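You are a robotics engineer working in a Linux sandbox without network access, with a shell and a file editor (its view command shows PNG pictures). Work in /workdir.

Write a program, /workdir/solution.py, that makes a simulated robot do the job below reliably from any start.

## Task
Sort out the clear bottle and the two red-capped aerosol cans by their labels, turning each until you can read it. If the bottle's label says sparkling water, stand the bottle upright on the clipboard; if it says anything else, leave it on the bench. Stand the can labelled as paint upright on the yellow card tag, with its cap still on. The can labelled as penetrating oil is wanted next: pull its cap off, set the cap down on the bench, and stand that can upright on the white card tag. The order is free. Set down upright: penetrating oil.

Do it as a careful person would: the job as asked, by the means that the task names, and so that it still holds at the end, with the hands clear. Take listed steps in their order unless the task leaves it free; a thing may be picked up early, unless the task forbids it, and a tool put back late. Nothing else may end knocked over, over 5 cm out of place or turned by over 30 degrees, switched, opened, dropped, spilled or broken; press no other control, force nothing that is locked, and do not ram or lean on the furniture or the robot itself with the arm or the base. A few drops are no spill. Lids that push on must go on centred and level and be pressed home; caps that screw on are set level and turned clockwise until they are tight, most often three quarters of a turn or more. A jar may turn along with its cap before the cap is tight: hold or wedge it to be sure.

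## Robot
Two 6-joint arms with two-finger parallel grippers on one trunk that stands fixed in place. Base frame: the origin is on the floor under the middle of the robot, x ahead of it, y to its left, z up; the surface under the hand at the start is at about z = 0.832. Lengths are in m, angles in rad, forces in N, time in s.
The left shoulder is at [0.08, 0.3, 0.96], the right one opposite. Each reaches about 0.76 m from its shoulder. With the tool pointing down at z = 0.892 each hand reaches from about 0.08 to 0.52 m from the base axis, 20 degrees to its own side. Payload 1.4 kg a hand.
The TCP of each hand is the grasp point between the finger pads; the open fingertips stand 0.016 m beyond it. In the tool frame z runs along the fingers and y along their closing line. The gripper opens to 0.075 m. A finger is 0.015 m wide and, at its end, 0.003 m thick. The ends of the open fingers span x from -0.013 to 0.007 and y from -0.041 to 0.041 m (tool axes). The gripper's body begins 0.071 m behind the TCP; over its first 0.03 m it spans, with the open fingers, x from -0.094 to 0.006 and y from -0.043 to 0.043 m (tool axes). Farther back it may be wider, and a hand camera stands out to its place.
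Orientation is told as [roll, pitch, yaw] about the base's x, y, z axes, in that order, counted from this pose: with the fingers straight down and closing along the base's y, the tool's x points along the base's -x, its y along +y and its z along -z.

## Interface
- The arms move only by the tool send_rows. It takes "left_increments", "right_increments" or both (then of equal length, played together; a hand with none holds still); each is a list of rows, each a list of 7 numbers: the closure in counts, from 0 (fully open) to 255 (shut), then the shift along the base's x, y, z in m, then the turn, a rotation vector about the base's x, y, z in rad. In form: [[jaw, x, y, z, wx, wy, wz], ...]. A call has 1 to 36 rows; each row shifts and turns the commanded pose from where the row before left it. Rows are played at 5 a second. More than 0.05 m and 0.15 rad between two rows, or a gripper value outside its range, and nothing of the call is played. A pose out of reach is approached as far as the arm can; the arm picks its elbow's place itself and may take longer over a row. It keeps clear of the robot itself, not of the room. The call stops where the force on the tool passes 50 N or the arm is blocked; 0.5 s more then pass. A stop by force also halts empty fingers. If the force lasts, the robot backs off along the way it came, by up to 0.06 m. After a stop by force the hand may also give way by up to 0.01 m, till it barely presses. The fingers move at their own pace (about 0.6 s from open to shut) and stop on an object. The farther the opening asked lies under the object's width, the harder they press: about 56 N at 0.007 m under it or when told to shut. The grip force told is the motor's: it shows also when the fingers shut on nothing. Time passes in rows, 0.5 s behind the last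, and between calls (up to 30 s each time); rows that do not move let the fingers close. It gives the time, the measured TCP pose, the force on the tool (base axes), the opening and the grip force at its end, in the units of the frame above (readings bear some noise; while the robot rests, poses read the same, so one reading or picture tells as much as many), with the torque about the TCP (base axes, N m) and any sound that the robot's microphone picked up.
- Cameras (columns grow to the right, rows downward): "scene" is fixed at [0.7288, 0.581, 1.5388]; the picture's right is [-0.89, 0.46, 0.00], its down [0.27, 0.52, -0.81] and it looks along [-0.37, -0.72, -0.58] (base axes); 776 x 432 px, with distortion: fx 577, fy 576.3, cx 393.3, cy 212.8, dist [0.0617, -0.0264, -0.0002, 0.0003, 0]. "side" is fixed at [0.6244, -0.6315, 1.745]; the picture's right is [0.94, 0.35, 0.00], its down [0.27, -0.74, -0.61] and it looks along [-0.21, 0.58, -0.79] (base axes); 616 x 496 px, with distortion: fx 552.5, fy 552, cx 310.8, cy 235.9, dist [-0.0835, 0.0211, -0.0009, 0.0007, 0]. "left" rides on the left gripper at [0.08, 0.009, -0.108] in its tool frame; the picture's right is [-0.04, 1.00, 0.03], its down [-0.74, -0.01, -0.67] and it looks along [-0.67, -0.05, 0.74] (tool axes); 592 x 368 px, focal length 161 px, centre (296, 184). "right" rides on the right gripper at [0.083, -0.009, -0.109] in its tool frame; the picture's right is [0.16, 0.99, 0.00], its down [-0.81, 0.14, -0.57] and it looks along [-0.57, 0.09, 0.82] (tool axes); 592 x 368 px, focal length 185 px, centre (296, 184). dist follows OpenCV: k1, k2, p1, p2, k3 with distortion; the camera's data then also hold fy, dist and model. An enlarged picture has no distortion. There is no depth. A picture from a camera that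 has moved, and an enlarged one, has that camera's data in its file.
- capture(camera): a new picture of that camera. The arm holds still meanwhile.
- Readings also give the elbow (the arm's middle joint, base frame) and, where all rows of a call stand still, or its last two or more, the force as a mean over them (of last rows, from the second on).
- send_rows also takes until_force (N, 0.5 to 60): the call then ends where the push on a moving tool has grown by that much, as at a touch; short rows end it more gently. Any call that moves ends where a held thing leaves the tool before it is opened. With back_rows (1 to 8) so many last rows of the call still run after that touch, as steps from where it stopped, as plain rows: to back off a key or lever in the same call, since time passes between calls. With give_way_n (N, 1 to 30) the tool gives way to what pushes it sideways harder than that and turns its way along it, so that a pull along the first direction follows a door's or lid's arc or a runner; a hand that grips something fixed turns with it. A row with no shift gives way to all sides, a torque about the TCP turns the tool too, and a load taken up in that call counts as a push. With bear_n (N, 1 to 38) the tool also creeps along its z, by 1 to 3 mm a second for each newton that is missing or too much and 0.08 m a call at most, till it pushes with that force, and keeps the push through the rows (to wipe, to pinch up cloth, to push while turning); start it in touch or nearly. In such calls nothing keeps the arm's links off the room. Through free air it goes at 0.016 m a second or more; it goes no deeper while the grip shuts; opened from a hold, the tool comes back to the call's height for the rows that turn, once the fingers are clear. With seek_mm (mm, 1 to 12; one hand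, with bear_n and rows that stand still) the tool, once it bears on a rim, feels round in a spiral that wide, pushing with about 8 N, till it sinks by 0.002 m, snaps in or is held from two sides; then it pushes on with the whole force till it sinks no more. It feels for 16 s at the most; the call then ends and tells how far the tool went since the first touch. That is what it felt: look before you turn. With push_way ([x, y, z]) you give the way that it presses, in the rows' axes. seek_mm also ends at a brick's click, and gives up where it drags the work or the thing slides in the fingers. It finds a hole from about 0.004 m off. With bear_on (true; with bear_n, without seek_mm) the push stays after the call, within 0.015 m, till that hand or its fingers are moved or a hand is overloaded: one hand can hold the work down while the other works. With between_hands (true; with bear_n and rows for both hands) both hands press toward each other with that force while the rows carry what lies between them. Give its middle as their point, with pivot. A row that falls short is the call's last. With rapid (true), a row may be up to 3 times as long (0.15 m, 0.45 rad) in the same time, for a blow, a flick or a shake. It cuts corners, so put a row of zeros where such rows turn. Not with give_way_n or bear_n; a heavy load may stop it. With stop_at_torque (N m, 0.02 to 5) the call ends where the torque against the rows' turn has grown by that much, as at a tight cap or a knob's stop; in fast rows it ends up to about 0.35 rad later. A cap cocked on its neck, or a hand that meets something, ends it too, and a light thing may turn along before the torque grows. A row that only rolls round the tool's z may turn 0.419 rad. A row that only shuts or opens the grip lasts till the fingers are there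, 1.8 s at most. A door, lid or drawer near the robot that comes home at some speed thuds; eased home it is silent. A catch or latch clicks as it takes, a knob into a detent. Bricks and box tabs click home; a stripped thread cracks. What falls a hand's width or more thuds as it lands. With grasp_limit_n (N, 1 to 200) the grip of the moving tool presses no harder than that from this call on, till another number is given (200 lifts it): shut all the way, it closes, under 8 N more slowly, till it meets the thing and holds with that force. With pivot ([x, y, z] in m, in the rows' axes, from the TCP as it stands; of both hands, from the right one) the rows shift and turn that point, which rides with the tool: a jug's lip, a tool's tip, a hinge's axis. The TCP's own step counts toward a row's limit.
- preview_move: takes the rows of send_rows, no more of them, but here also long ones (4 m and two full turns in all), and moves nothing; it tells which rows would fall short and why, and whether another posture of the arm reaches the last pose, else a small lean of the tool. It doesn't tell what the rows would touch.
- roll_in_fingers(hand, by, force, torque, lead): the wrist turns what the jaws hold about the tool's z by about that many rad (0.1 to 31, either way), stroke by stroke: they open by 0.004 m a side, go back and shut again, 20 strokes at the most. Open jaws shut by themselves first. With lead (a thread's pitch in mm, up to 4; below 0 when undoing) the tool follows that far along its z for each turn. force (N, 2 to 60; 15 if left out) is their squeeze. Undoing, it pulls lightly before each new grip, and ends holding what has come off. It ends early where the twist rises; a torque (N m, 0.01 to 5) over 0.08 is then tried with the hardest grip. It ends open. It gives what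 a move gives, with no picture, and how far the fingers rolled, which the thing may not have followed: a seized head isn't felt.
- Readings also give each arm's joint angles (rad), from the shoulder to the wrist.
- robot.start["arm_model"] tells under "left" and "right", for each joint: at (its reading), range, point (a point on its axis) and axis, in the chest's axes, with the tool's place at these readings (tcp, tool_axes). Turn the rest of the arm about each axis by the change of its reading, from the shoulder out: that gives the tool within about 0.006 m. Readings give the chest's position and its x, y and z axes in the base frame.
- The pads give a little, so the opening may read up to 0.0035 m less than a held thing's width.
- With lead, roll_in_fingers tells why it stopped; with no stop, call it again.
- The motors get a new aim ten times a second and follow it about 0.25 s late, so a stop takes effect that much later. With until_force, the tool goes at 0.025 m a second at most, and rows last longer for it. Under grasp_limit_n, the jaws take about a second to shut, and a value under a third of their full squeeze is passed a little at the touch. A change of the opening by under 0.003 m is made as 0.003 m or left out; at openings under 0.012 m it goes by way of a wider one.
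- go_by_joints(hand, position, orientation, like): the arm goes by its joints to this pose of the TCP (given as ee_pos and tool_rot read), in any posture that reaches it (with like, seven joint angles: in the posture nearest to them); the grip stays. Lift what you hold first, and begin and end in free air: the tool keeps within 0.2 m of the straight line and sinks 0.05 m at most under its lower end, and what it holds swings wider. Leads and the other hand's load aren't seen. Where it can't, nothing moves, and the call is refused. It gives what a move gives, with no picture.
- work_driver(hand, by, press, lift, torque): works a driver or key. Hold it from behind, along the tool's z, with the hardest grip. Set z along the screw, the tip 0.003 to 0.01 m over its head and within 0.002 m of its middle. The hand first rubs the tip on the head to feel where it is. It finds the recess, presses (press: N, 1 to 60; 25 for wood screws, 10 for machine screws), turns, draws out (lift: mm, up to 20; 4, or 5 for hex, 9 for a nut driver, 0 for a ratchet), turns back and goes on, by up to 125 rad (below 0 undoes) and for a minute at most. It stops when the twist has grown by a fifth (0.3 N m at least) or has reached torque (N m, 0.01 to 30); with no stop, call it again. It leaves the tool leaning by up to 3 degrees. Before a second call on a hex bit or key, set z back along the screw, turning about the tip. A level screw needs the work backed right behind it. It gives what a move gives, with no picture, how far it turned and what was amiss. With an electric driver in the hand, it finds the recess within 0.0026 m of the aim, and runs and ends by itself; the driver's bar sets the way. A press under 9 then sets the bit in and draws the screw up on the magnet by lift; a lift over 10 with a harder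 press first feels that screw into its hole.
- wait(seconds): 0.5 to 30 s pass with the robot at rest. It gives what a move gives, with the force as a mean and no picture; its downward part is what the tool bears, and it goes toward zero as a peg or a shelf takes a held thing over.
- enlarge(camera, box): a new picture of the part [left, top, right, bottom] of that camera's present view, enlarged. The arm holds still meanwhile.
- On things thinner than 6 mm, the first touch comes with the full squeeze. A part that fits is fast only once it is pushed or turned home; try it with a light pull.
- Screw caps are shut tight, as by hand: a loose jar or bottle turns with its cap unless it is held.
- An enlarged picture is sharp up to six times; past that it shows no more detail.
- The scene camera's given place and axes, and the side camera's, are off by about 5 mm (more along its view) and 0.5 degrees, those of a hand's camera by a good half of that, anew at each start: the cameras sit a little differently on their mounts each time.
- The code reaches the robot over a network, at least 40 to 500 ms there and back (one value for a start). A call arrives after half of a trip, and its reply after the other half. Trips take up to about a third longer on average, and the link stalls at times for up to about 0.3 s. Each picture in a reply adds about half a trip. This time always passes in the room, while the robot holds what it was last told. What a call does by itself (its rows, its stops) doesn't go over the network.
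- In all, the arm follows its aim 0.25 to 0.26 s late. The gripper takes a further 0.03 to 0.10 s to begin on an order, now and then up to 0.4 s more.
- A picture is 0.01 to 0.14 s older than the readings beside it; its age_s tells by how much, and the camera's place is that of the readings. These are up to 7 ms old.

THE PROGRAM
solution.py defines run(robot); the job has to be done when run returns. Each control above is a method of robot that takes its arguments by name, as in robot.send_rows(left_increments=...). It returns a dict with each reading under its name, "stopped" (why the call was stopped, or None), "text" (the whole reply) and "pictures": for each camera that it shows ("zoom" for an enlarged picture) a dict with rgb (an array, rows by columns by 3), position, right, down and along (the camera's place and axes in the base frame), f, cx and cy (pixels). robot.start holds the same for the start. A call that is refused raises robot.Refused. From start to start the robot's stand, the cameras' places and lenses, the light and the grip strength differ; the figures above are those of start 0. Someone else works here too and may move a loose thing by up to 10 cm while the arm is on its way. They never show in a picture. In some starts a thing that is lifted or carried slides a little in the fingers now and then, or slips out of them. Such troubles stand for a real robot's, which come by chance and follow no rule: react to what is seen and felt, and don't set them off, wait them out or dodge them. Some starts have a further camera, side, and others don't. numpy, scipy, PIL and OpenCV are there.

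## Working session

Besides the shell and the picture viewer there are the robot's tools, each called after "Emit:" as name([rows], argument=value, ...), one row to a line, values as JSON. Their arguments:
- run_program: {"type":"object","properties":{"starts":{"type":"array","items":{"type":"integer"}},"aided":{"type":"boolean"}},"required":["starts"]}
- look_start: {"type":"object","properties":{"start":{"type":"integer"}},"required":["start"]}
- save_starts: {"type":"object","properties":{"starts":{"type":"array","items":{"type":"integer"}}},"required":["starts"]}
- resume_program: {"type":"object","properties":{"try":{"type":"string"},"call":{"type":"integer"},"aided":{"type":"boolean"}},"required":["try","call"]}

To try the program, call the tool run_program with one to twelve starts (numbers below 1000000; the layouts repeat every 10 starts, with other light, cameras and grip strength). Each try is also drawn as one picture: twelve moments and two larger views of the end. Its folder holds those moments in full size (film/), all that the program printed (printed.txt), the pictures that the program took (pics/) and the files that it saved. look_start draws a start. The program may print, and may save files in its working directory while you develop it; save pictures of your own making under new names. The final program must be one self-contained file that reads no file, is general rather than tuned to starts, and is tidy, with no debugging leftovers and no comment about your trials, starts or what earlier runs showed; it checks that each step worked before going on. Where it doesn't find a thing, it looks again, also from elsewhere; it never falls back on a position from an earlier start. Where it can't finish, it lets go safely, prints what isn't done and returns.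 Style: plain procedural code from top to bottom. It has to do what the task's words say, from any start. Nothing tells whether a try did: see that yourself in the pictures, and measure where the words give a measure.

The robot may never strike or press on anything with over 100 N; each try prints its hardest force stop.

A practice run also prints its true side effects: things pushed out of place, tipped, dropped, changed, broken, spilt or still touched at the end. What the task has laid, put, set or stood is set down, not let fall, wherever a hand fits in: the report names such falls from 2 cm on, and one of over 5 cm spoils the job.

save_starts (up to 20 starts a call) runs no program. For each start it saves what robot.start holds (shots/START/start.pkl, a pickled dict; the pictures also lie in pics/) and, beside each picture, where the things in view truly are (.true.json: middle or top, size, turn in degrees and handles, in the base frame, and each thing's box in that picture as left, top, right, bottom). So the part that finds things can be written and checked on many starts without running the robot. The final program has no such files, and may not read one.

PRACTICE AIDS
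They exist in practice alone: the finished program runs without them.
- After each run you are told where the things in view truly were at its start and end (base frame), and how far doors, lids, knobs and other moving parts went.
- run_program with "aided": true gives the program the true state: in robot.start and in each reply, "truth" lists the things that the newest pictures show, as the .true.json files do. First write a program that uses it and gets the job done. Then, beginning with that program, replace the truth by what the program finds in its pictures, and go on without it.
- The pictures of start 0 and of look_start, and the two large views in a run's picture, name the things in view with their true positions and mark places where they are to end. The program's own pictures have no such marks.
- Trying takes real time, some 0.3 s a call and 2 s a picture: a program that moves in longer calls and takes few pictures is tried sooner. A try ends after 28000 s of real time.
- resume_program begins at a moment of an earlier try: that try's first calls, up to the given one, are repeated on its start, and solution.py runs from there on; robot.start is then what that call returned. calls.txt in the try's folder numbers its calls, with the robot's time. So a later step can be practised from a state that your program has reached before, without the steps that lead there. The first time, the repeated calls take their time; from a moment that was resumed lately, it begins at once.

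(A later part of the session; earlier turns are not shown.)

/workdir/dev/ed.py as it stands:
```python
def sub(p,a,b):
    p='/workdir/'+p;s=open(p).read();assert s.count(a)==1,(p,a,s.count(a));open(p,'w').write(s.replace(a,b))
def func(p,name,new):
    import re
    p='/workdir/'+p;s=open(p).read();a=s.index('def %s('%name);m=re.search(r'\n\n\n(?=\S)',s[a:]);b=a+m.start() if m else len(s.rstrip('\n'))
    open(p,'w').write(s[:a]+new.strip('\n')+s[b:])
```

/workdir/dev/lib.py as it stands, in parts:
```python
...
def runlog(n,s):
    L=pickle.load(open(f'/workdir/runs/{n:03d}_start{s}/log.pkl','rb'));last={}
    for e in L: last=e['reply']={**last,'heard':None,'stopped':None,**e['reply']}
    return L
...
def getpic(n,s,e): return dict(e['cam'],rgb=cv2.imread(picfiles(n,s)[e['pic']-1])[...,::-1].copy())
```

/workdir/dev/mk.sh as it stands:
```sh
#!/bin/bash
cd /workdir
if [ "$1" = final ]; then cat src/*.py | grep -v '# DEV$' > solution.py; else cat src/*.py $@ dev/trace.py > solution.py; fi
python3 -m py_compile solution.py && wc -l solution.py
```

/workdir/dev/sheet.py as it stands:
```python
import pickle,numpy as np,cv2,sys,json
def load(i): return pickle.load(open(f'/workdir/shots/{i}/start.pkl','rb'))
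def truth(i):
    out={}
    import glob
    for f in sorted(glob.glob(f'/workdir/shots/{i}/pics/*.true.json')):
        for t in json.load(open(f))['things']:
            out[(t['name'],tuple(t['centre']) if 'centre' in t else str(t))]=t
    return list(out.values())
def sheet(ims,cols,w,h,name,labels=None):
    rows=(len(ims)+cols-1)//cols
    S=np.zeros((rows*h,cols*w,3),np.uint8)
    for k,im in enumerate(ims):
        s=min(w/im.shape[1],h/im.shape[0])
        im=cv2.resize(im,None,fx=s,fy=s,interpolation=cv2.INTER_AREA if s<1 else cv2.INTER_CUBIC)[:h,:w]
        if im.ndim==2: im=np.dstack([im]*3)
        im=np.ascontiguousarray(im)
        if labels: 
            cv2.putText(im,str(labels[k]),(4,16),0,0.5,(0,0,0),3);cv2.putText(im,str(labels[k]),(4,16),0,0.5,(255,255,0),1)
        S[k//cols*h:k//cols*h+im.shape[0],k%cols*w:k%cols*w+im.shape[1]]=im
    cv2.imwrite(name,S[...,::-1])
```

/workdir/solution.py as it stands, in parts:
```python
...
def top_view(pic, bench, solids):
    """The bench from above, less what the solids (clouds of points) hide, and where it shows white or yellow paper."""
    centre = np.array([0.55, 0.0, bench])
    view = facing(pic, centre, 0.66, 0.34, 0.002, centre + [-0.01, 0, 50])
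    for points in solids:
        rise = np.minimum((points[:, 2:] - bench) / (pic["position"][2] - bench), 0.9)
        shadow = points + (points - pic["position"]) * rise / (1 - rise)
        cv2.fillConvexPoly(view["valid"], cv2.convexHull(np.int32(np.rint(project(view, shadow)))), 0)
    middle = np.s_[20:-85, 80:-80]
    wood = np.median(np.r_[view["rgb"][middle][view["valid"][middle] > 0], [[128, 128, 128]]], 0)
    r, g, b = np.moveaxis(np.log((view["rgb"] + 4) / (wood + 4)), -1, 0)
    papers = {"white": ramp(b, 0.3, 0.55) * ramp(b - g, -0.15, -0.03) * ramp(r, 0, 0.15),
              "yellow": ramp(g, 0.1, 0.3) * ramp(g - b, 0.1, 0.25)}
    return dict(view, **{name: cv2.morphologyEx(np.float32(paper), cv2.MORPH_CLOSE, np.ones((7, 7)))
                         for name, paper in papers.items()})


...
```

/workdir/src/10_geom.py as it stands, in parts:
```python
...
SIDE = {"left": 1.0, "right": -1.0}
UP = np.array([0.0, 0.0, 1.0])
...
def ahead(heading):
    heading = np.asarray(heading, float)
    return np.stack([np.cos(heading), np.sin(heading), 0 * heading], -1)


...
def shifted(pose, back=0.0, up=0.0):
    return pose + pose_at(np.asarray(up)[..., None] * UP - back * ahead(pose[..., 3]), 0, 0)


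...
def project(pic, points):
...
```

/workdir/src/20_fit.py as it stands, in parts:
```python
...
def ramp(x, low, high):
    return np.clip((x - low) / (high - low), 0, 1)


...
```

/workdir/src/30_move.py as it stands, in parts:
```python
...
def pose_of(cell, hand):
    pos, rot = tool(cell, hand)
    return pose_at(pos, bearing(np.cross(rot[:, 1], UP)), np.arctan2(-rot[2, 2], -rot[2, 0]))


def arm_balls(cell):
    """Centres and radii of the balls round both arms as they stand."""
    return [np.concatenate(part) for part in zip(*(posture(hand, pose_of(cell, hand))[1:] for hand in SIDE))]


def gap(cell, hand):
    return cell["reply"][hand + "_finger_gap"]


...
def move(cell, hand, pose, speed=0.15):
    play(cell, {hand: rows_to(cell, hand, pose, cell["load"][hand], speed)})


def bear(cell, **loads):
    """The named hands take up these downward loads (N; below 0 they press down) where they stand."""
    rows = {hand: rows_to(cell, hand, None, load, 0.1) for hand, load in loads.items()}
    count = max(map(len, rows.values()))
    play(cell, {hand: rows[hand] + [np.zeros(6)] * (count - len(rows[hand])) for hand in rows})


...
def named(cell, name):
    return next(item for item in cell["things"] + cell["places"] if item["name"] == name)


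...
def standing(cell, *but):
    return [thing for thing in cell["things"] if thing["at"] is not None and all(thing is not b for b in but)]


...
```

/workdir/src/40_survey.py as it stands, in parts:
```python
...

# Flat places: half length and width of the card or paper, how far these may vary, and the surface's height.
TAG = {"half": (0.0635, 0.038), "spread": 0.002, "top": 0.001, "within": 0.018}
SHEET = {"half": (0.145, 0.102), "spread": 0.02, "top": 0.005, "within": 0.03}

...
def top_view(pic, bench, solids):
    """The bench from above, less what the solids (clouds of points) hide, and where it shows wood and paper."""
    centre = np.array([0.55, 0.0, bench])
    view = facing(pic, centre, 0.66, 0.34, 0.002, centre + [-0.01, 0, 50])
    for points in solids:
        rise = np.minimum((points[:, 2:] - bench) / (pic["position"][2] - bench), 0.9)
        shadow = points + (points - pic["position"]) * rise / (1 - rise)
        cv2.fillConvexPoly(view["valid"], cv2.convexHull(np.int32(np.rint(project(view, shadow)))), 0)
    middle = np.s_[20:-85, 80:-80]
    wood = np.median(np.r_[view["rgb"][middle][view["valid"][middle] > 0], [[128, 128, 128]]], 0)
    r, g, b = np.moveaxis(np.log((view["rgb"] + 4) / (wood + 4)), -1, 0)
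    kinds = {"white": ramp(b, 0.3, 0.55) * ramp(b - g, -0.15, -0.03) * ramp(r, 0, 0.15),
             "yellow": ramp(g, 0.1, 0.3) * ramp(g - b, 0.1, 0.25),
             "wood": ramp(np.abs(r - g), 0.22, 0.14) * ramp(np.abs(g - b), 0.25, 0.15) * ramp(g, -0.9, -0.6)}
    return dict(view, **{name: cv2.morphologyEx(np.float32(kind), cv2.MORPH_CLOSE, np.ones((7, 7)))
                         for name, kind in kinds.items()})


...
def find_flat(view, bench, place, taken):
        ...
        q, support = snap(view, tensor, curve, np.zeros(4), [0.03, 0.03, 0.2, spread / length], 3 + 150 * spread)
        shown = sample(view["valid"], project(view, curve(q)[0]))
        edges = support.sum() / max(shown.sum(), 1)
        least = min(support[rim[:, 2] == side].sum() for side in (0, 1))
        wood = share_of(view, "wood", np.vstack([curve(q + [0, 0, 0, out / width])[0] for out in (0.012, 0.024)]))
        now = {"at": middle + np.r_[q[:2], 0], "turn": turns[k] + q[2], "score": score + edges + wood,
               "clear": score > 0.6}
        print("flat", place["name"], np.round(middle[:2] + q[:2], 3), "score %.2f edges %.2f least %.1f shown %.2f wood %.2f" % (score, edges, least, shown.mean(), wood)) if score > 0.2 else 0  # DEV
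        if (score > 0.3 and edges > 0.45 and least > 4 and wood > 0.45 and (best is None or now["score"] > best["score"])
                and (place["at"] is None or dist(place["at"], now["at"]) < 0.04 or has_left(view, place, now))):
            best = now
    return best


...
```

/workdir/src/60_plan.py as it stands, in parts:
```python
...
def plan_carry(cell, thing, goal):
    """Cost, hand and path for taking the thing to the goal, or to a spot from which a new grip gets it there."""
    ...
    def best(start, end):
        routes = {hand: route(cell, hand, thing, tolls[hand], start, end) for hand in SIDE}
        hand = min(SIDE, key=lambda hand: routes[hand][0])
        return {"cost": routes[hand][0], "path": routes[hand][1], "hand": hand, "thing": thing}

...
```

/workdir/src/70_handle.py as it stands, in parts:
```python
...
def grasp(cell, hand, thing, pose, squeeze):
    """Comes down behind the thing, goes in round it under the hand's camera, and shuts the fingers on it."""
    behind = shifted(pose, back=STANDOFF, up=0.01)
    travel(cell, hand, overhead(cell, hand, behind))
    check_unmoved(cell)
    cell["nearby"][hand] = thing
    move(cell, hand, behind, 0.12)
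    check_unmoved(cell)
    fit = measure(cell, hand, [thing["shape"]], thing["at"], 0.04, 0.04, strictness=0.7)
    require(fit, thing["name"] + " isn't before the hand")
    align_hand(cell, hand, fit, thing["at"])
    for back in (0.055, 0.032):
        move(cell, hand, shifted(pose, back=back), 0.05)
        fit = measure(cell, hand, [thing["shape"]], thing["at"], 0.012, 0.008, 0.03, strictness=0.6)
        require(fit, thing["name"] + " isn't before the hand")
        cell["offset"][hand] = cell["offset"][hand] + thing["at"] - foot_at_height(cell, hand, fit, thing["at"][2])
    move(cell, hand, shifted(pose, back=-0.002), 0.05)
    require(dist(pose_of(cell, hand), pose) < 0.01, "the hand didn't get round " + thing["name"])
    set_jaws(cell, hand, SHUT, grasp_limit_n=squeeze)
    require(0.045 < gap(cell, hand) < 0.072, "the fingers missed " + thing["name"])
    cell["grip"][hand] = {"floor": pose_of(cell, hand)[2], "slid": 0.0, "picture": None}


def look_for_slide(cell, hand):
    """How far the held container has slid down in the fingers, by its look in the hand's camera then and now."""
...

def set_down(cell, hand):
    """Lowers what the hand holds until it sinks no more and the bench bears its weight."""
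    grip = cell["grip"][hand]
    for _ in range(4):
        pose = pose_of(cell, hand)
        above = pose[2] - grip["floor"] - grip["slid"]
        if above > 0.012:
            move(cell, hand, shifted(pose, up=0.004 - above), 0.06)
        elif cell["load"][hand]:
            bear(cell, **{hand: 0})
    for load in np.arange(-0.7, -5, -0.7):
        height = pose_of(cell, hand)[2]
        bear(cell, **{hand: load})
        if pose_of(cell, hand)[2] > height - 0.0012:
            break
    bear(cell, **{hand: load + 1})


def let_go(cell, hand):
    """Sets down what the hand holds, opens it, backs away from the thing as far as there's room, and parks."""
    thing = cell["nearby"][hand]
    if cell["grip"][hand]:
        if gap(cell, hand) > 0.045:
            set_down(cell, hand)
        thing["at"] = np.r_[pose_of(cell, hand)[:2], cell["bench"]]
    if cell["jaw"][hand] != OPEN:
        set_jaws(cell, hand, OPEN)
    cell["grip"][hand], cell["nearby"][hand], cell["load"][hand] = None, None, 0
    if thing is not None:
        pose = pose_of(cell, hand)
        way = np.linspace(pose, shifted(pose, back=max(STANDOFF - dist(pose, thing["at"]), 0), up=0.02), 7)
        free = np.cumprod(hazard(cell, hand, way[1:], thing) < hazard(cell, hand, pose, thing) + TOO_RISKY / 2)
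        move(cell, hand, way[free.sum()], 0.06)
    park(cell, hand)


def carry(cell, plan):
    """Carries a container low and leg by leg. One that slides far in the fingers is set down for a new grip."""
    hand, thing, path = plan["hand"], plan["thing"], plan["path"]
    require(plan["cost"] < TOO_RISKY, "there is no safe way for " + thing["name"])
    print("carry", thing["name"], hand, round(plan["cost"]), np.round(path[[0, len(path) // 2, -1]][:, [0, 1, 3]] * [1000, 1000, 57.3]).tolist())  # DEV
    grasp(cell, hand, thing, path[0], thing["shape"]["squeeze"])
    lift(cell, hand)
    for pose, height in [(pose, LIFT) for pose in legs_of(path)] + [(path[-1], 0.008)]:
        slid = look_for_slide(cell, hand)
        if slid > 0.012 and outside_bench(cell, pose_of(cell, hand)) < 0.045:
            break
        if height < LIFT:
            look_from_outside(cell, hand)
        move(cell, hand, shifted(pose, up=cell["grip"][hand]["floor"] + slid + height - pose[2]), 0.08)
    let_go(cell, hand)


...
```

```bash
cd /workdir/dev; cat fl.py; cat fl2.py; cat re1.py; cat ed.py; cat lib.py; cat trace.py; cat x_moved.py x_drop.py x_noside.py
```

```text
# all candidates for places without prior, true and false, over logged runs
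import lib
from t9 import *
from multiprocessing import Pool
def one(a):
    n,s=a;L=runlog(n,s);true={k:p for k,p in zip(('clipboard','yellow tag','white tag'),fake(s%10)['places'])};out=[];left=[]
    W=[e for e in L if e['name']=='capture' and 'scan' in e['stack']]
    first=[e for e in L if 'read_labels' in e['stack']][0]['cell'];last=L[-1]['cell']
    S=[e for e in W if 'survey' in e['stack'] and 'find_all' not in e['stack']]
    pick=[(e,first) for e in W[:4]]+[(e,L[min(e['n']+8,len(L)-1)]['cell']) for c in('scene','side') for e in [x for x in S if x['args']['camera']==c][-3:][::2]]
    for e,c in pick:
        cell=dict(c,reply=e['reply']);cam=e['args']['camera'];pic=getpic(n,s,e);b=cell['bench']
        if cam in SIDE: pic=corrected(dict(cell,seat={cam:np.zeros(3)}),cam,pic) if np.any(cell['offset'][cam]) else pic
        solids=[np.vstack([t['at']+(t['shape']['radius']+.004)*ahead(np.arange(0,6.3,.3))+z*UP for z in(0,t['shape']['height'])]) for t in standing(cell)]
        cube=2*np.indices((2,2,2)).reshape(3,8).T-1
        if cam not in SIDE: solids+=[c+r*cube for c,r in zip(*arm_balls(cell))]
        v=top_view(pic,b,solids)
        for p in cell['places']:
            got=[];lib.print=lambda *a:got.append(a)
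            find_flat(v,b,dict(p,at=None),[o['at'] for o in cell['places'] if o is not p and o['colour']==p['colour']])
            for g in got:
                f=[float(x) for x in g[3].split()[1::2]];out.append((s,e['n'],cam,p['name'],float(dist(g[2],true[p['name']]['at'])),*f,*map(float,g[2])))
            ways=ahead(p['turn']+np.array([0,np.pi/2]));pts=p['at']+(np.mgrid[-.9:.9:19j,-.9:.9:19j].reshape(2,-1).T*p['half'])@ways
            left.append((s,cam,p['name'],float(share_of(v,'wood',pts))))
    return out,left
R=[(16,s) for s in range(70,80)]+[(10,s) for s in(50,52,53,55,56,57)]+[(15,s) for s in(63,66,67,68)]+[(17,s) for s in(80,83,84,86,88)]+[(11,s) for s in(58,59,62)]+[(13,61),(13,65),(14,60),(14,64)]
r=Pool(4).map(one,R);pickle.dump(r,open('fl.pkl','wb'))
import pickle,numpy as np
np.set_printoptions(precision=2,linewidth=200)
r=pickle.load(open('fl.pkl','rb'));O=[o for a,_ in r for o in a if o[5]>.3 and o[6]>.45 and o[7]>4];LF=[l for _,a in r for l in a]
for name in('white tag','yellow tag','clipboard'):
  for cams in(('scene','side'),('left','right')):
    T=[o for o in O if o[3]==name and o[2] in cams and o[4]<.04];F=[o for o in O if o[3]==name and o[2] in cams and o[4]>.09]
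    print(name,cams[0],'true',len(T),np.sort([o[9] for o in T])[:7],'false',len(F),np.sort([o[9] for o in F])[-7:],'wood on place',np.sort([l[3] for l in LF if l[2]==name and l[1] in cams])[-4:])
print([(o[0],o[2],o[3][0],o[5],o[6],o[9],o[10:]) for o in O if o[4]>.09 and o[9]>.45][:14])
from t9 import *
def lp(name):
    j=json.load(open(f'../runs/018_start1433/pics/{name}.json'));j=j.get('camera',j) if isinstance(j.get('camera'),dict) else j
    return dict({k:np.array(v) if isinstance(v,list) else v for k,v in j.items()},rgb=cv2.imread(f'../runs/018_start1433/pics/{name}.png')[...,::-1].copy())
cell=fake(3);b=load(3)['right_ee_pos'][2]-.053;cell['bench']=b
for t,p in zip(cell['things'],cell['places']):t['at']=np.r_[p['at'][:2],b]
ims=[]
for name,first in(('261_scene','000_scene'),('266_side','000_side')):
    pic=dict(lp(first),rgb=cv2.imread(f'../runs/018_start1433/pics/{name}.png')[...,::-1].copy())
    solids=[np.vstack([t['at']+(t['shape']['radius']+.004)*ahead(np.arange(0,6.3,.3))+z*UP for z in(0,t['shape']['height'])]) for t in cell['things']]
    cube=2*np.indices((2,2,2)).reshape(3,8).T-1;solids+=[c+r*cube for c,r in zip(*arm_balls(cell))]
    v=top_view(pic,b,solids);print(name,find_flat(v,b,dict(cell['places'][2],colour='white'),[cell['places'][0]['at']]))
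    ims+=[np.uint8(v['rgb']*(.4+.6*v['valid'][...,None]))[100:,180:420],np.uint8(v['white']*255)[100:,180:420]]
sheet(ims,4,330,330,'../view/a.png')
def sub(p,a,b):
    p='/workdir/'+p;s=open(p).read();assert s.count(a)==1,(p,a,s.count(a));open(p,'w').write(s.replace(a,b))
def func(p,name,new):
    import re
    p='/workdir/'+p;s=open(p).read();a=s.index('def %s('%name);m=re.search(r'\n\n\n(?=\S)',s[a:]);b=a+m.start() if m else len(s.rstrip('\n'))
    open(p,'w').write(s[:a]+new.strip('\n')+s[b:])
import glob,pickle,sys
from sheet import *
for f in sorted(glob.glob('/workdir/src/*.py')): exec(compile(open(f).read(),f,'exec'))
np.set_printoptions(precision=1,suppress=True,linewidth=200)
def runlog(n,s):
    L=pickle.load(open(f'/workdir/runs/{n:03d}_start{s}/log.pkl','rb'));last={}
    for e in L: last=e['reply']={**last,'heard':None,'stopped':None,**e['reply']}
    return L
def foot(s,name):
    t=[t for t in truth(s%10)+truth(s%10+10) if t['name']==name][0];return np.r_[t['centre'][:2],t['foot_top_z'][0]]
SH={'penetrating oil can':SHORT_CAN,'spray can':TALL_CAN,'water bottle':BOTTLE}
def tpose(r,h): return np.array(r[h+'_ee_pos']),Rotation.from_euler('xyz',r[h+'_tool_rot']).as_matrix()@FINGERS_DOWN
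def drawfit(pic,shape,f,px=0.0006,hw=0.06):
    v=facing(pic,f['foot']+f['axis']*shape['height']/2,hw,0.14,px);im=np.clip(v['rgb'],0,255).astype(np.uint8).copy()
    R=turned(np.cross(UP,f['axis']));P,_=outline(shape,(pic['position']-f['foot'])@R)
    for u in project(v,f['foot']+P@R.T): cv2.circle(im,tuple(np.int32(u*16)),14,(0,255,0),-1,cv2.LINE_AA,4)
    return im
def joints(hand,pos,rot):
    along = rot[..., 2]
    wrist = pos - TCP_OFFSET * rot[..., 0] - HAND_LENGTH * along
    az=bearing(wrist - mount(hand));out = ahead(az)
    across = np.cross(UP, out)
    sideways = np.sum(along * across, -1)
    link = unit(along - sideways[..., None] * across)
    knuckle = wrist - WRIST_LINK * link
    shoulder = mount(hand) + SHOULDER_OUT * out
    far, high = np.sum((knuckle - shoulder) * out, -1), knuckle[..., 2] - SHOULDER_Z
    span = np.hypot(far, high)
    bend = np.arccos(np.clip((span ** 2 - UPPER_ARM ** 2 - FOREARM ** 2) / (2 * UPPER_ARM * FOREARM), -1, 1))
    lean = np.arctan2(far, high) - np.arctan2(FOREARM * np.sin(bend), UPPER_ARM + FOREARM * np.cos(bend))
    nod = wrap(np.arctan2(np.sum(link * out, -1), link[..., 2]) - lean - bend - KINK)
    crown = np.cross(link, across)
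    roll = np.arctan2(np.sum(crown * rot[..., 1], -1),-np.sum(crown * rot[..., 0], -1))
    return np.array([az,lean,bend+KINK,nod,np.arcsin(sideways),roll])
import functools,os
@functools.lru_cache(None)
def picfiles(n,s): return sorted([f for f in glob.glob(f'/workdir/runs/{n:03d}_start{s}/pics/*.png') if not os.path.basename(f).startswith('000_')],key=lambda f:int(os.path.basename(f).split('_')[0]))
def getpic(n,s,e): return dict(e['cam'],rgb=cv2.imread(picfiles(n,s)[e['pic']-1])[...,::-1].copy())


import pickle, types, time
_run = run
globals().setdefault("HOOK",lambda *a:None)
def run(robot):
    LOG=[];out=open('trace.txt','w');say=print
    def note(*a):
        s=' '.join(str(x) for x in a);out.write(s+'\n');out.flush()
        if s[:4] in('Trou','Not ','Only'): say(s[:110])
    globals()['print']=note
    np.set_printoptions(precision=4,suppress=True,linewidth=200)
    import sys
    n=[0,0];last={}
    def wrapped(name):
        def f(**k):
            r=getattr(robot,name)(**k);n[0]+=1
            st=[];fr=sys._getframe(1);cell=None
            while fr and fr.f_code.co_name!='run':
                if fr.f_code.co_name[0]!='<': st.append(fr.f_code.co_name)
                cell=fr.f_locals.get('cell',cell);fr=fr.f_back
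            e=dict(n=n[0],name=name,args=k,stack=st,reply={a:b for a,b in r.items() if a not in('pictures',)})
            if cell: e['cell']=pickle.loads(pickle.dumps({a:b for a,b in cell.items() if a in('offset','trim','seat','things','places','bench','load')}));e['cell']['floor']={h:g and g['floor'] for h,g in cell['grip'].items()}
            if r.get('pictures'):
                n[1]+=1;e['pic']=n[1]
                for c,p in r['pictures'].items():
                    e['cam']={a:b for a,b in (corrected(cell,k['camera'],p) if cell else p).items() if a!='rgb'}
                note('  #%d'%n[0],name,k['camera'],'<'.join(st[1:5]))
            elif name=='send_rows':
              for h in SIDE:
                if h+'_increments' not in k: continue
                cell['reply']=r;rows=np.array(k[h+'_increments']);p=pose_of(cell,h)
                note('  #%d'%n[0],'t%.0f'%r['clock'],h[0],'d%d,%d,%d'%tuple(np.rint(rows[:,1:4].sum(0)*1e3)),'p%.0f,%.0f,%.1f'%tuple((p[:3]-cell['bench']*UP)*1e3),'r%.0f,%.1f,%.1f'%(*np.degrees(p[3:]),np.degrees(tool(cell,h)[1][2,1])),'L%.1f'%cell['load'][h],'F%.0f,%.0f,%.0f'%tuple(r[h+'_contact_force']),'g%.1f'%(r[h+'_finger_gap']*1e3),'<'.join([s for s in st if s not in('play','move')][:2]),r['stopped'] or '',r.get('heard') or '','SHORT' if 'short' in r['text'] or 'reach' in r['text'] else '')
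            LOG.append(e);return r
        return f
    start=robot.start
    if globals().get('NO_SIDE',lambda s:False)(start): start=dict(start,pictures={c:p for c,p in start['pictures'].items() if c!='side'});note('NO SIDE')
    proxy=types.SimpleNamespace(start=start,Refused=robot.Refused,**{k:wrapped(k) for k in('send_rows','capture','enlarge','wait','preview_move','go_by_joints')})
    try: _run(proxy)
    finally:
        note('cpu',time.process_time());pickle.dump(LOG,open('log.pkl','wb'))

import sys
_survey=survey;ST={'n':0,'last':False}
def survey(cell,needed,every_camera=False):
    found=_survey(cell,needed,every_camera)
    if sys._getframe(1).f_code.co_name=='stand_in_places' and ST['n']<3 and not ST['last'] and misplaced(cell):
        rng=np.random.default_rng(int(cell['bench']*1e4)+ST['n']);plan=plan_order(cell,misplaced(cell))
        item=plan['thing'] if ST['n']!=1 else named(cell,plan['thing']['place'])
        for _ in range(30):
            d=rng.uniform(.025,.1)*ahead(rng.uniform(0,6.3))
            if all(dist(item['at']+d,o['at'])>.1 for o in standing(cell,plan['thing'])): break
        item['at']=item['at']+d;ST['n']+=1;ST['last']=True
        print('Only a test: stale',item['name'],np.round(d*1e3))
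    else: ST['last']=False
    return found
NO_SIDE=lambda s:int(s['right_ee_pos'][2]*1e4)%2==0

DONE=set()
def HOOK(cell,where,hand):
    if where==WHERE and where not in DONE:
        DONE.add(where)
        cell["robot"].send_rows(**{hand+"_increments":[[20,0,0,0,0,0,0]]*3})
        cell["reply"]=cell["robot"].send_rows(**{hand+"_increments":[[255,0,0,0,0,0,0]]*5})
        raise RuntimeError("test drop")
WHERE="cap above"

NO_SIDE=lambda s:True
```

```bash
cd /workdir/dev; python3 -c "
import pickle
r=pickle.load(open('fl.pkl','rb'));LF=[l for _,a in r for l in a]
for i,(o,a) in enumerate(r):
  for k,l in enumerate(a):
    if l[3]>0.4: print(i,k//3,l)
"
```

```text
0 1 (70, 'side', 'white tag', 0.7450112700462341)
0 4 (70, 'scene', 'white tag', 0.8071690201759338)
0 5 (70, 'scene', 'white tag', 0.8031169772148132)
1 1 (71, 'side', 'white tag', 0.4009043872356415)
1 4 (71, 'scene', 'white tag', 0.8436771631240845)
1 5 (71, 'scene', 'white tag', 0.835263192653656)
2 4 (72, 'scene', 'white tag', 0.5877931118011475)
2 5 (72, 'scene', 'white tag', 0.5710411071777344)
2 6 (72, 'side', 'white tag', 0.6636634469032288)
2 7 (72, 'side', 'white tag', 0.6791960597038269)
3 0 (73, 'scene', 'white tag', 0.5419440865516663)
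3 4 (73, 'scene', 'white tag', 0.5350735783576965)
3 5 (73, 'scene', 'white tag', 0.5865077972412109)
5 1 (75, 'side', 'white tag', 0.6431033611297607)
5 4 (75, 'scene', 'white tag', 0.5714618563652039)
5 5 (75, 'scene', 'white tag', 0.5634312629699707)
5 6 (75, 'side', 'white tag', 0.9267682433128357)
5 7 (75, 'side', 'white tag', 0.9261161088943481)
6 4 (76, 'scene', 'white tag', 0.6878764629364014)
6 5 (76, 'scene', 'white tag', 0.6820828914642334)
6 6 (76, 'side', 'white tag', 0.586298406124115)
7 4 (77, 'scene', 'white tag', 0.5940446853637695)
7 5 (77, 'scene', 'white tag', 0.6211652755737305)
9 1 (79, 'side', 'white tag', 0.5343651175498962)
9 4 (79, 'scene', 'white tag', 0.9969520568847656)
9 5 (79, 'scene', 'white tag', 0.9947970509529114)
9 6 (79, 'side', 'white tag', 0.8996065855026245)
9 7 (79, 'side', 'white tag', 0.9013684988021851)
10 4 (50, 'scene', 'white tag', 0.8682204484939575)
10 5 (50, 'scene', 'white tag', 0.8712379336357117)
10 6 (50, 'side', 'white tag', 0.49662643671035767)
10 7 (50, 'side', 'white tag', 0.5202517509460449)
11 4 (52, 'scene', 'white tag', 0.47231605648994446)
11 5 (52, 'scene', 'white tag', 0.41413310170173645)
11 6 (52, 'side', 'white tag', 0.7446827292442322)
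11 7 (52, 'side', 'white tag', 0.7706744074821472)
12 0 (53, 'scene', 'white tag', 0.8661630749702454)
12 4 (53, 'scene', 'white tag', 1.0)
12 5 (53, 'scene', 'white tag', 1.0)
13 0 (55, 'scene', 'white tag', 0.7535003423690796)
13 1 (55, 'side', 'white tag', 0.7053389549255371)
13 4 (55, 'scene', 'white tag', 1.0)
13 5 (55, 'scene', 'white tag', 0.9994468688964844)
15 1 (57, 'side', 'white tag', 0.4804832637310028)
15 4 (57, 'scene', 'white tag', 0.6214907169342041)
15 5 (57, 'scene', 'white tag', 0.6418486833572388)
16 1 (63, 'side', 'white tag', 0.9322381019592285)
16 4 (63, 'scene', 'white tag', 0.7766495943069458)
16 5 (63, 'scene', 'white tag', 0.7784956693649292)
16 6 (63, 'side', 'white tag', 0.9933789372444153)
17 4 (66, 'scene', 'white tag', 0.6465771794319153)
17 5 (66, 'scene', 'white tag', 0.6440542340278625)
17 6 (66, 'side', 'white tag', 0.7857487201690674)
18 0 (67, 'scene', 'white tag', 0.49712073802948)
18 4 (67, 'scene', 'white tag', 0.6956469416618347)
18 5 (67, 'scene', 'white tag', 0.6793339252471924)
19 0 (68, 'scene', 'white tag', 0.7358222603797913)
19 4 (68, 'scene', 'white tag', 1.0)
19 5 (68, 'scene', 'white tag', 1.0)
19 6 (68, 'side', 'white tag', 0.6184344291687012)
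19 7 (68, 'side', 'white tag', 0.5448018908500671)
21 1 (83, 'side', 'white tag', 0.4436798691749573)
21 4 (83, 'scene', 'white tag', 0.5146373510360718)
21 5 (83, 'scene', 'white tag', 0.5183804035186768)
21 6 (83, 'side', 'white tag', 1.0)
21 7 (83, 'side', 'white tag', 1.0)
22 0 (84, 'scene', 'white tag', 0.4233439862728119)
22 1 (84, 'side', 'clipboard', 0.5168549418449402)
22 1 (84, 'side', 'white tag', 0.9983466267585754)
22 4 (84, 'scene', 'white tag', 0.9932329654693604)
22 5 (84, 'scene', 'white tag', 0.9942136406898499)
22 6 (84, 'side', 'clipboard', 0.4855335056781769)
22 6 (84, 'side', 'white tag', 1.0)
22 7 (84, 'side', 'clipboard', 0.4960578382015228)
22 7 (84, 'side', 'white tag', 1.0)
23 0 (86, 'scene', 'white tag', 0.4387606084346771)
23 4 (86, 'scene', 'white tag', 0.8124635815620422)
23 5 (86, 'scene', 'white tag', 0.7824828624725342)
23 6 (86, 'side', 'white tag', 0.6134845614433289)
24 4 (88, 'scene', 'white tag', 0.7384673357009888)
24 5 (88, 'scene', 'white tag', 0.7461271286010742)
25 1 (58, 'side', 'white tag', 0.5107578039169312)
25 2 (58, 'left', 'yellow tag', 0.6086698770523071)
25 4 (58, 'scene', 'white tag', 0.46081840991973877)
25 5 (58, 'scene', 'white tag', 0.43457868695259094)
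26 1 (59, 'side', 'white tag', 0.4840909540653229)
26 4 (59, 'scene', 'white tag', 0.5407265424728394)
26 5 (59, 'scene', 'white tag', 0.5424172282218933)
26 6 (59, 'side', 'white tag', 0.7038567066192627)
26 7 (59, 'side', 'white tag', 0.7295863032341003)
27 4 (62, 'scene', 'white tag', 0.5527185201644897)
27 5 (62, 'scene', 'white tag', 0.5529330968856812)
27 6 (62, 'side', 'white tag', 0.6175758242607117)
27 7 (62, 'side', 'white tag', 0.6379262804985046)
28 4 (61, 'scene', 'white tag', 0.7588987946510315)
28 5 (61, 'scene', 'white tag', 0.7536717653274536)
28 6 (61, 'side', 'white tag', 0.5950539708137512)
29 1 (65, 'side', 'white tag', 0.4961771070957184)
29 4 (65, 'scene', 'white tag', 0.7091869711875916)
29 5 (65, 'scene', 'white tag', 0.6967518925666809)
29 6 (65, 'side', 'white tag', 0.9304698705673218)
29 7 (65, 'side', 'white tag', 0.9289591908454895)
30 4 (60, 'scene', 'white tag', 0.6686229109764099)
30 5 (60, 'scene', 'white tag', 0.6686592698097229)
31 4 (64, 'scene', 'white tag', 0.8516252636909485)
31 5 (64, 'scene', 'white tag', 0.8460543751716614)
```

```bash
cd /workdir/dev; cat > fl3.py <<'E'
import lib
from t9 import *
ims=[]
for n,s in ((10,53),(10,55),(17,84),(16,79)):
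    L=runlog(n,s)
    W=[e for e in L if e['name']=='capture' and 'scan' in e['stack']]
    S=[e for e in W if 'survey' in e['stack'] and 'find_all' not in e['stack']]
    for cam in ('scene','side'):
        E=[x for x in S if x['args']['camera']==cam]
        if not E: ims+=[np.zeros((10,10,3),np.uint8)]*2;continue
        e=E[-1];c=L[min(e['n']+8,len(L)-1)]['cell']
        cell=dict(c,reply=e['reply']);pic=getpic(n,s,e);b=cell['bench']
        solids=[np.vstack([t['at']+(t['shape']['radius']+.004)*ahead(np.arange(0,6.3,.3))+z*UP for z in(0,t['shape']['height'])]) for t in standing(cell)]
        cube=2*np.indices((2,2,2)).reshape(3,8).T-1
        solids+=[c+r*cube for c,r in zip(*arm_balls(cell))]
        v=top_view(pic,b,solids)
        p=cell['places'][1];uv=np.int32(project(v,p['at']))
        a=np.uint8(v['rgb']*(.6+.4*v['valid'][...,None])).copy();w=np.uint8(np.dstack([v['wood'],v['white'],v['white']])*255*(.6+.4*v['valid'][...,None])).copy()
        ways=ahead(p['turn']+np.array([0,np.pi/2]));pts=np.int32(project(v,p['at']+(np.array([[1,1],[1,-1],[-1,-1],[-1,1]])*p['half'])@ways))
        cv2.polylines(w,[pts],True,(0,255,0))
        sl=np.s_[max(uv[1]-70,0):uv[1]+70,max(uv[0]-70,0):uv[0]+70]
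        ims+=[a[sl],w[sl]]
sheet(ims,4,280,280,'../view/a.png')
E
python3 fl3.py
```

```text
(no output)
```

View /workdir/view/a.png

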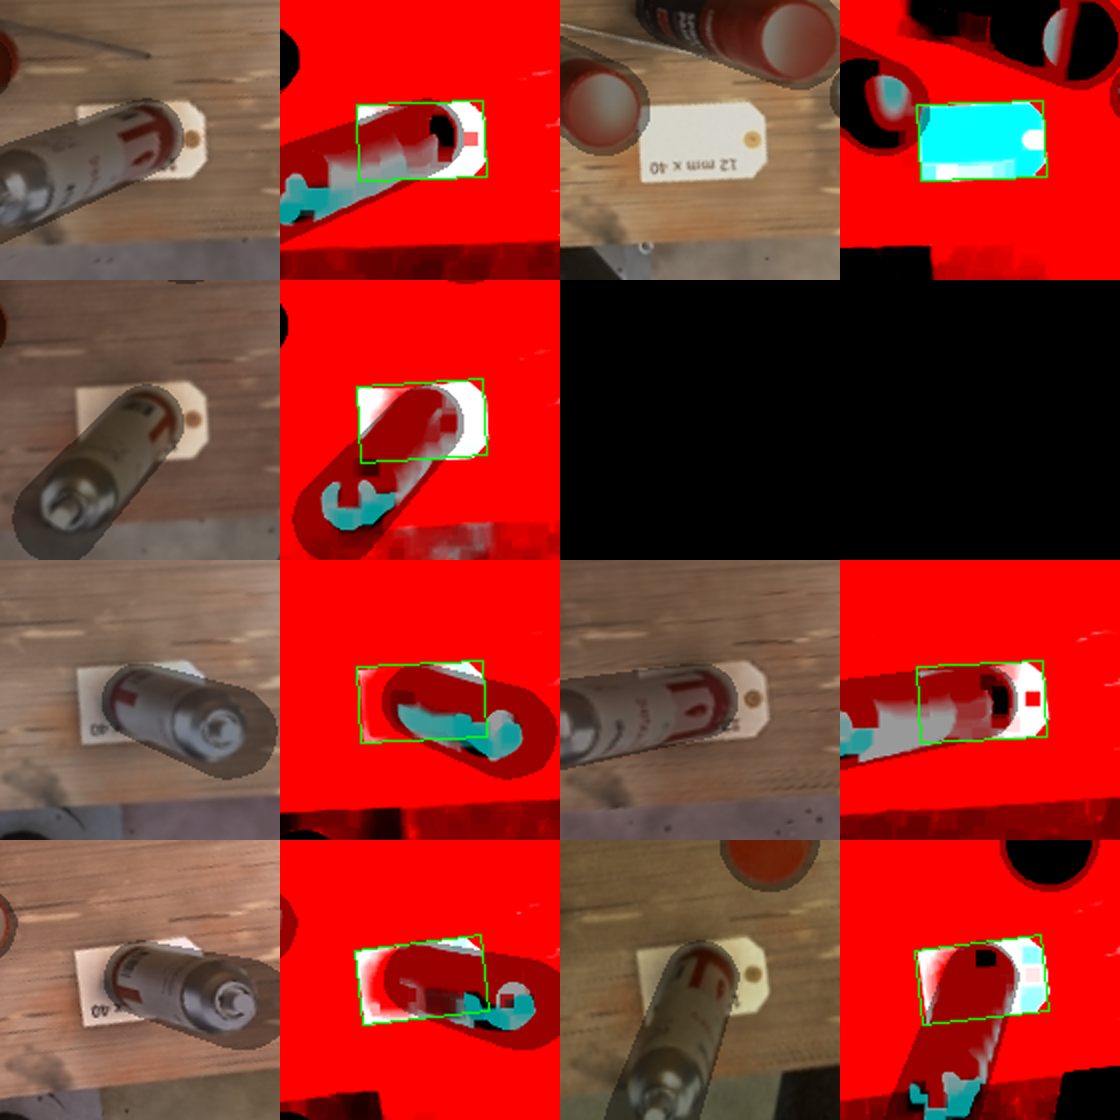

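```bash
cd /workdir/dev; python3 - <<'E'
from ed import *
sub('src/40_survey.py','''# Flat places: half length and width of the card or paper, how far these may vary, and the surface's height.
TAG = {"half": (0.0635, 0.038), "spread": 0.002, "top": 0.001, "within": 0.018}
SHEET = {"half": (0.145, 0.102), "spread": 0.02, "top": 0.005, "within": 0.03}''','''# Flat places: half length and width of the card or paper, how far these may vary, the surface's height, how near
# its middle a container has to stand, and the least share of wood that shows around it.
TAG = {"half": (0.0635, 0.038), "spread": 0.002, "top": 0.001, "within": 0.018, "wood": 0.7}
SHEET = {"half": (0.145, 0.102), "spread": 0.02, "top": 0.005, "within": 0.03, "wood": 0.4}''')
sub('src/40_survey.py','''             "yellow": ramp(g, 0.1, 0.3) * ramp(g - b, 0.1, 0.25),
             "wood": ramp(np.abs(r - g), 0.22, 0.14) * ramp(np.abs(g - b), 0.25, 0.15) * ramp(g, -0.9, -0.6)}
''','''             "yellow": ramp(g, 0.1, 0.3) * ramp(g - b, 0.1, 0.25)}
    kinds["wood"] = (ramp(np.abs(r - g), 0.22, 0.14) * ramp(np.abs(g - b), 0.25, 0.15) * ramp(g, -0.9, -0.6)
                     * (1 - np.maximum(kinds["white"], kinds["yellow"])))
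''')
sub('src/40_survey.py','''        if (score > 0.3 and edges > 0.45 and least > 4 and wood > 0.45 and (best is None or now["score"] > best["score"])
''','''        if (score > 0.3 and edges > 0.45 and least > 4 and wood > place["wood"]
                and (best is None or now["score"] > best["score"])
''')
E
sed -i "s/find_flat(v,b,dict(p,at=None)/find_flat(v,b,dict(p,at=None,wood=0)/" fl.py; time python3 fl.py; python3 fl2.py; python3 -c "
import pickle
r=pickle.load(open('fl.pkl','rb'));LF=[l for _,a in r for l in a]
for i,(o,a) in enumerate(r):
  for k,l in enumerate(a):
    if l[3]>0.45: print(i,k//3,l)
"
```

```text
white tag scene true 128 [0.85 0.91 0.94 0.94 0.95 0.95 0.95] false 8 [0.47 0.48 0.49 0.5  0.53 0.54 0.56] wood on place [0.86 0.86 0.93 0.93]
white tag left true 64 [0.96 0.98 0.99 0.99 0.99 0.99 0.99] false 7 [0.94 0.95 0.98 1.   1.   1.   1.  ] wood on place [0.15 0.15 0.17 0.18]
yellow tag scene true 148 [0.96 0.96 0.96 0.96 0.96 0.96 0.97] false 0 [] wood on place [0.11 0.12 0.13 0.19]
yellow tag left true 54 [0.87 0.87 0.9  0.91 0.93 0.93 0.94] false 1 [0.77] wood on place [0.11 0.12 0.19 0.52]
clipboard scene true 223 [0.63 0.65 0.66 0.67 0.71 0.76 0.77] false 8 [0.43 0.74 0.75 0.82 0.82 0.84 0.85] wood on place [0.08 0.08 0.08 0.09]
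clipboard left true 74 [0.66 0.73 0.79 0.79 0.79 0.79 0.87] false 3 [0.74 0.77 0.78] wood on place [0.13 0.14 0.17 0.17]
[(71, 'right', 'c', 0.53, 0.5, 0.78, (0.577, -0.313)), (73, 'left', 'w', 0.42, 0.6, 0.95, (0.7, -0.23)), (73, 'left', 'y', 0.75, 0.51, 0.77, (0.802, 0.557)), (77, 'scene', 'c', 0.59, 0.7, 0.74, (0.562, -0.35)), (77, 'scene', 'w', 0.38, 0.6, 0.53, (0.25, 0.046)), (77, 'scene', 'c', 0.59, 0.69, 0.75, (0.562, -0.35)), (77, 'scene', 'w', 0.38, 0.59, 0.54, (0.25, 0.043)), (53, 'left', 'w', 0.4, 0.54, 0.94, (0.695, -0.232)), (53, 'scene', 'c', 0.38, 0.62, 0.82, (0.212, 0.646)), (53, 'scene', 'c', 0.39, 0.62, 0.82, (0.212, 0.646)), (56, 'left', 'w', 0.39, 0.64, 1.0, (0.691, -0.162)), (63, 'left', 'w', 0.39, 0.61, 1.0, (0.727, -0.258)), (66, 'left', 'w', 0.35, 0.56, 1.0, (0.688, -0.153)), (83, 'left', 'w', 0.51, 0.51, 0.98, (0.703, -0.228))]
2 4 (72, 'scene', 'white tag', 0.4737197756767273)
2 5 (72, 'scene', 'white tag', 0.4530271887779236)
6 6 (76, 'side', 'white tag', 0.5217214822769165)
9 4 (79, 'scene', 'white tag', 0.8618431687355042)
9 5 (79, 'scene', 'white tag', 0.8635517358779907)
10 4 (50, 'scene', 'white tag', 0.5145142674446106)
10 5 (50, 'scene', 'white tag', 0.5114577412605286)
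22 4 (84, 'scene', 'white tag', 0.9336315989494324)
22 5 (84, 'scene', 'white tag', 0.9346573948860168)
25 2 (58, 'left', 'yellow tag', 0.5212863087654114)
27 4 (62, 'scene', 'white tag', 0.4644521474838257)
27 5 (62, 'scene', 'white tag', 0.4772234857082367)
29 4 (65, 'scene', 'white tag', 0.5968180894851685)
29 5 (65, 'scene', 'white tag', 0.5793307423591614)
29 6 (65, 'side', 'white tag', 0.505223274230957)
29 7 (65, 'side', 'white tag', 0.5041806697845459)
30 4 (60, 'scene', 'white tag', 0.535601019859314)
30 5 (60, 'scene', 'white tag', 0.5279983282089233)
31 4 (64, 'scene', 'white tag', 0.8189342617988586)
31 5 (64, 'scene', 'white tag', 0.8210483193397522)
real	1m15.114s
user	2m24.555s
sys	0m2.826s
```

```bash
cd /workdir/dev; python3 - <<'E'
from ed import *
sub('src/70_handle.py','''"slid": 0.0, "picture": None}''','''"slid": 0.0, "picture": None, "way": []}''')
func('src/70_handle.py','set_down','''
def set_down(cell, hand):
    """Lowers what the hand holds until it sinks no more. Tells whether the bench has taken its weight."""
    grip, weight = cell["grip"][hand], cell["load"][hand]
    for _ in range(4):
        pose = pose_of(cell, hand)
        above = pose[2] - grip["floor"] - grip["slid"]
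        if above > 0.012:
            move(cell, hand, shifted(pose, up=0.004 - above), 0.06)
        elif cell["load"][hand]:
            bear(cell, **{hand: 0})
    for load in np.arange(-0.7, -5, -0.7):
        height = pose_of(cell, hand)[2]
        if height < grip["floor"] - 0.03 and grip["way"]:
            bear(cell, **{hand: weight})
            return False
        bear(cell, **{hand: load})
        if pose_of(cell, hand)[2] > height - 0.0012:
            break
    bear(cell, **{hand: load + 1})
    return True
''')
sub('src/70_handle.py','''    thing = cell["nearby"][hand]
    if cell["grip"][hand]:
        if gap(cell, hand) > 0.045:
            set_down(cell, hand)
''','''    thing, grip = cell["nearby"][hand], cell["grip"][hand]
    if grip:
        while gap(cell, hand) > 0.045 and not set_down(cell, hand):
            print("Nothing bears", thing["name"], "there, so it goes back the way it came.")
            while grip["way"]:
                move(cell, hand, grip["way"].pop(), 0.08)
''')
sub('src/70_handle.py','''        slid = look_for_slide(cell, hand)
''','''        cell["grip"][hand]["way"].append(pose_of(cell, hand))
        slid = look_for_slide(cell, hand)
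''')
E
cat > sd.py <<'E'
from lib import *
# lowest height under floor during set_down
import os
W=[]
for d in sorted(glob.glob('/workdir/runs/01[0-7]_start*')):
    n,s=int(os.path.basename(d)[:3]),int(d.split('start')[1])
    try:L=runlog(n,s)
    except: continue
    for e in L:
        if e['name']=='send_rows' and 'set_down' in e['stack']:
            for h in SIDE:
                if h+'_increments' in e['args'] and e['cell'].get('floor',{}).get(h):
                    W.append(((pose_of(dict(e['cell'],reply=e['reply']),h)[2]-e['cell']['floor'][h])*1e3,n,s,'carry' in e['stack']))
print(sorted(W)[:10]);print(sorted([w for w in W if w[3]])[:10])
E
python3 sd.py; python3 re1.py
```

```text
[(np.float64(-5.000000000000004), 10, 50, False), (np.float64(-4.9000000000000155), 10, 50, False), (np.float64(-4.7000000000000375), 16, 74, False), (np.float64(-4.6000000000000485), 10, 50, False), (np.float64(-4.6000000000000485), 16, 74, False), (np.float64(-4.5000000000000595), 16, 74, False), (np.float64(-4.1999999999999815), 11, 62, True), (np.float64(-4.0000000000000036), 17, 84, False), (np.float64(-3.9000000000000146), 11, 62, True), (np.float64(-3.9000000000000146), 17, 84, False)]
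[(np.float64(-4.1999999999999815), 11, 62, True), (np.float64(-3.9000000000000146), 11, 62, True), (np.float64(-3.5999999999999366), 11, 62, True), (np.float64(-3.5999999999999366), 16, 79, True), (np.float64(-3.3999999999999586), 16, 72, True), (np.float64(-3.3000000000000806), 16, 77, True), (np.float64(-3.1999999999999806), 16, 79, True), (np.float64(-3.0999999999999917), 13, 61, True), (np.float64(-3.0999999999999917), 13, 61, True), (np.float64(-3.0999999999999917), 16, 79, True)]
261_scene None
flat w [0.3 0.1] score 0.83 edges 0.63 least 16.3 shown 0.64 wood 0.37
266_side None
```

```bash
cd /workdir/dev; python3 - <<'E'
from ed import *
sub('src/70_handle.py','''grip["floor"] - 0.03 and''','''grip["floor"] - 0.02 and''')
E
cat > x_edge.py <<'E'

_carry=carry;ONCE=[]
def carry(cell,plan):
    if not ONCE and plan['thing']['label']=='penetrating oil':
        ONCE.append(1);goal=named(cell,'white tag')['at']-[0.13,0,0]
        cell['stands'].append(goal);plan=plan_carry(cell,plan['thing'],goal);cell['stands'].pop()
        print('Only a test: off the edge',goal,plan['cost'])
    _carry(cell,plan)
E
cd ..; dev/mk.sh dev/x_edge.py; grep -n "1433" -r runs/018_start1433/printed.txt | head -3; cat runs/018_start1433/printed.txt | head
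```

```text
1448 solution.py
Trouble: the other can isn't seen standing
Trouble: the other can isn't seen standing
Trouble: the other can isn't seen standing
Trouble: the other can isn't seen standing
Trouble: the other can isn't seen standing
Trouble: the other can isn't seen standing
Trouble: the oil can isn't seen standing
Trouble: the oil can isn't seen standing
Trouble: the oil can isn't seen standing
Trouble: the oil can isn't seen standing
```

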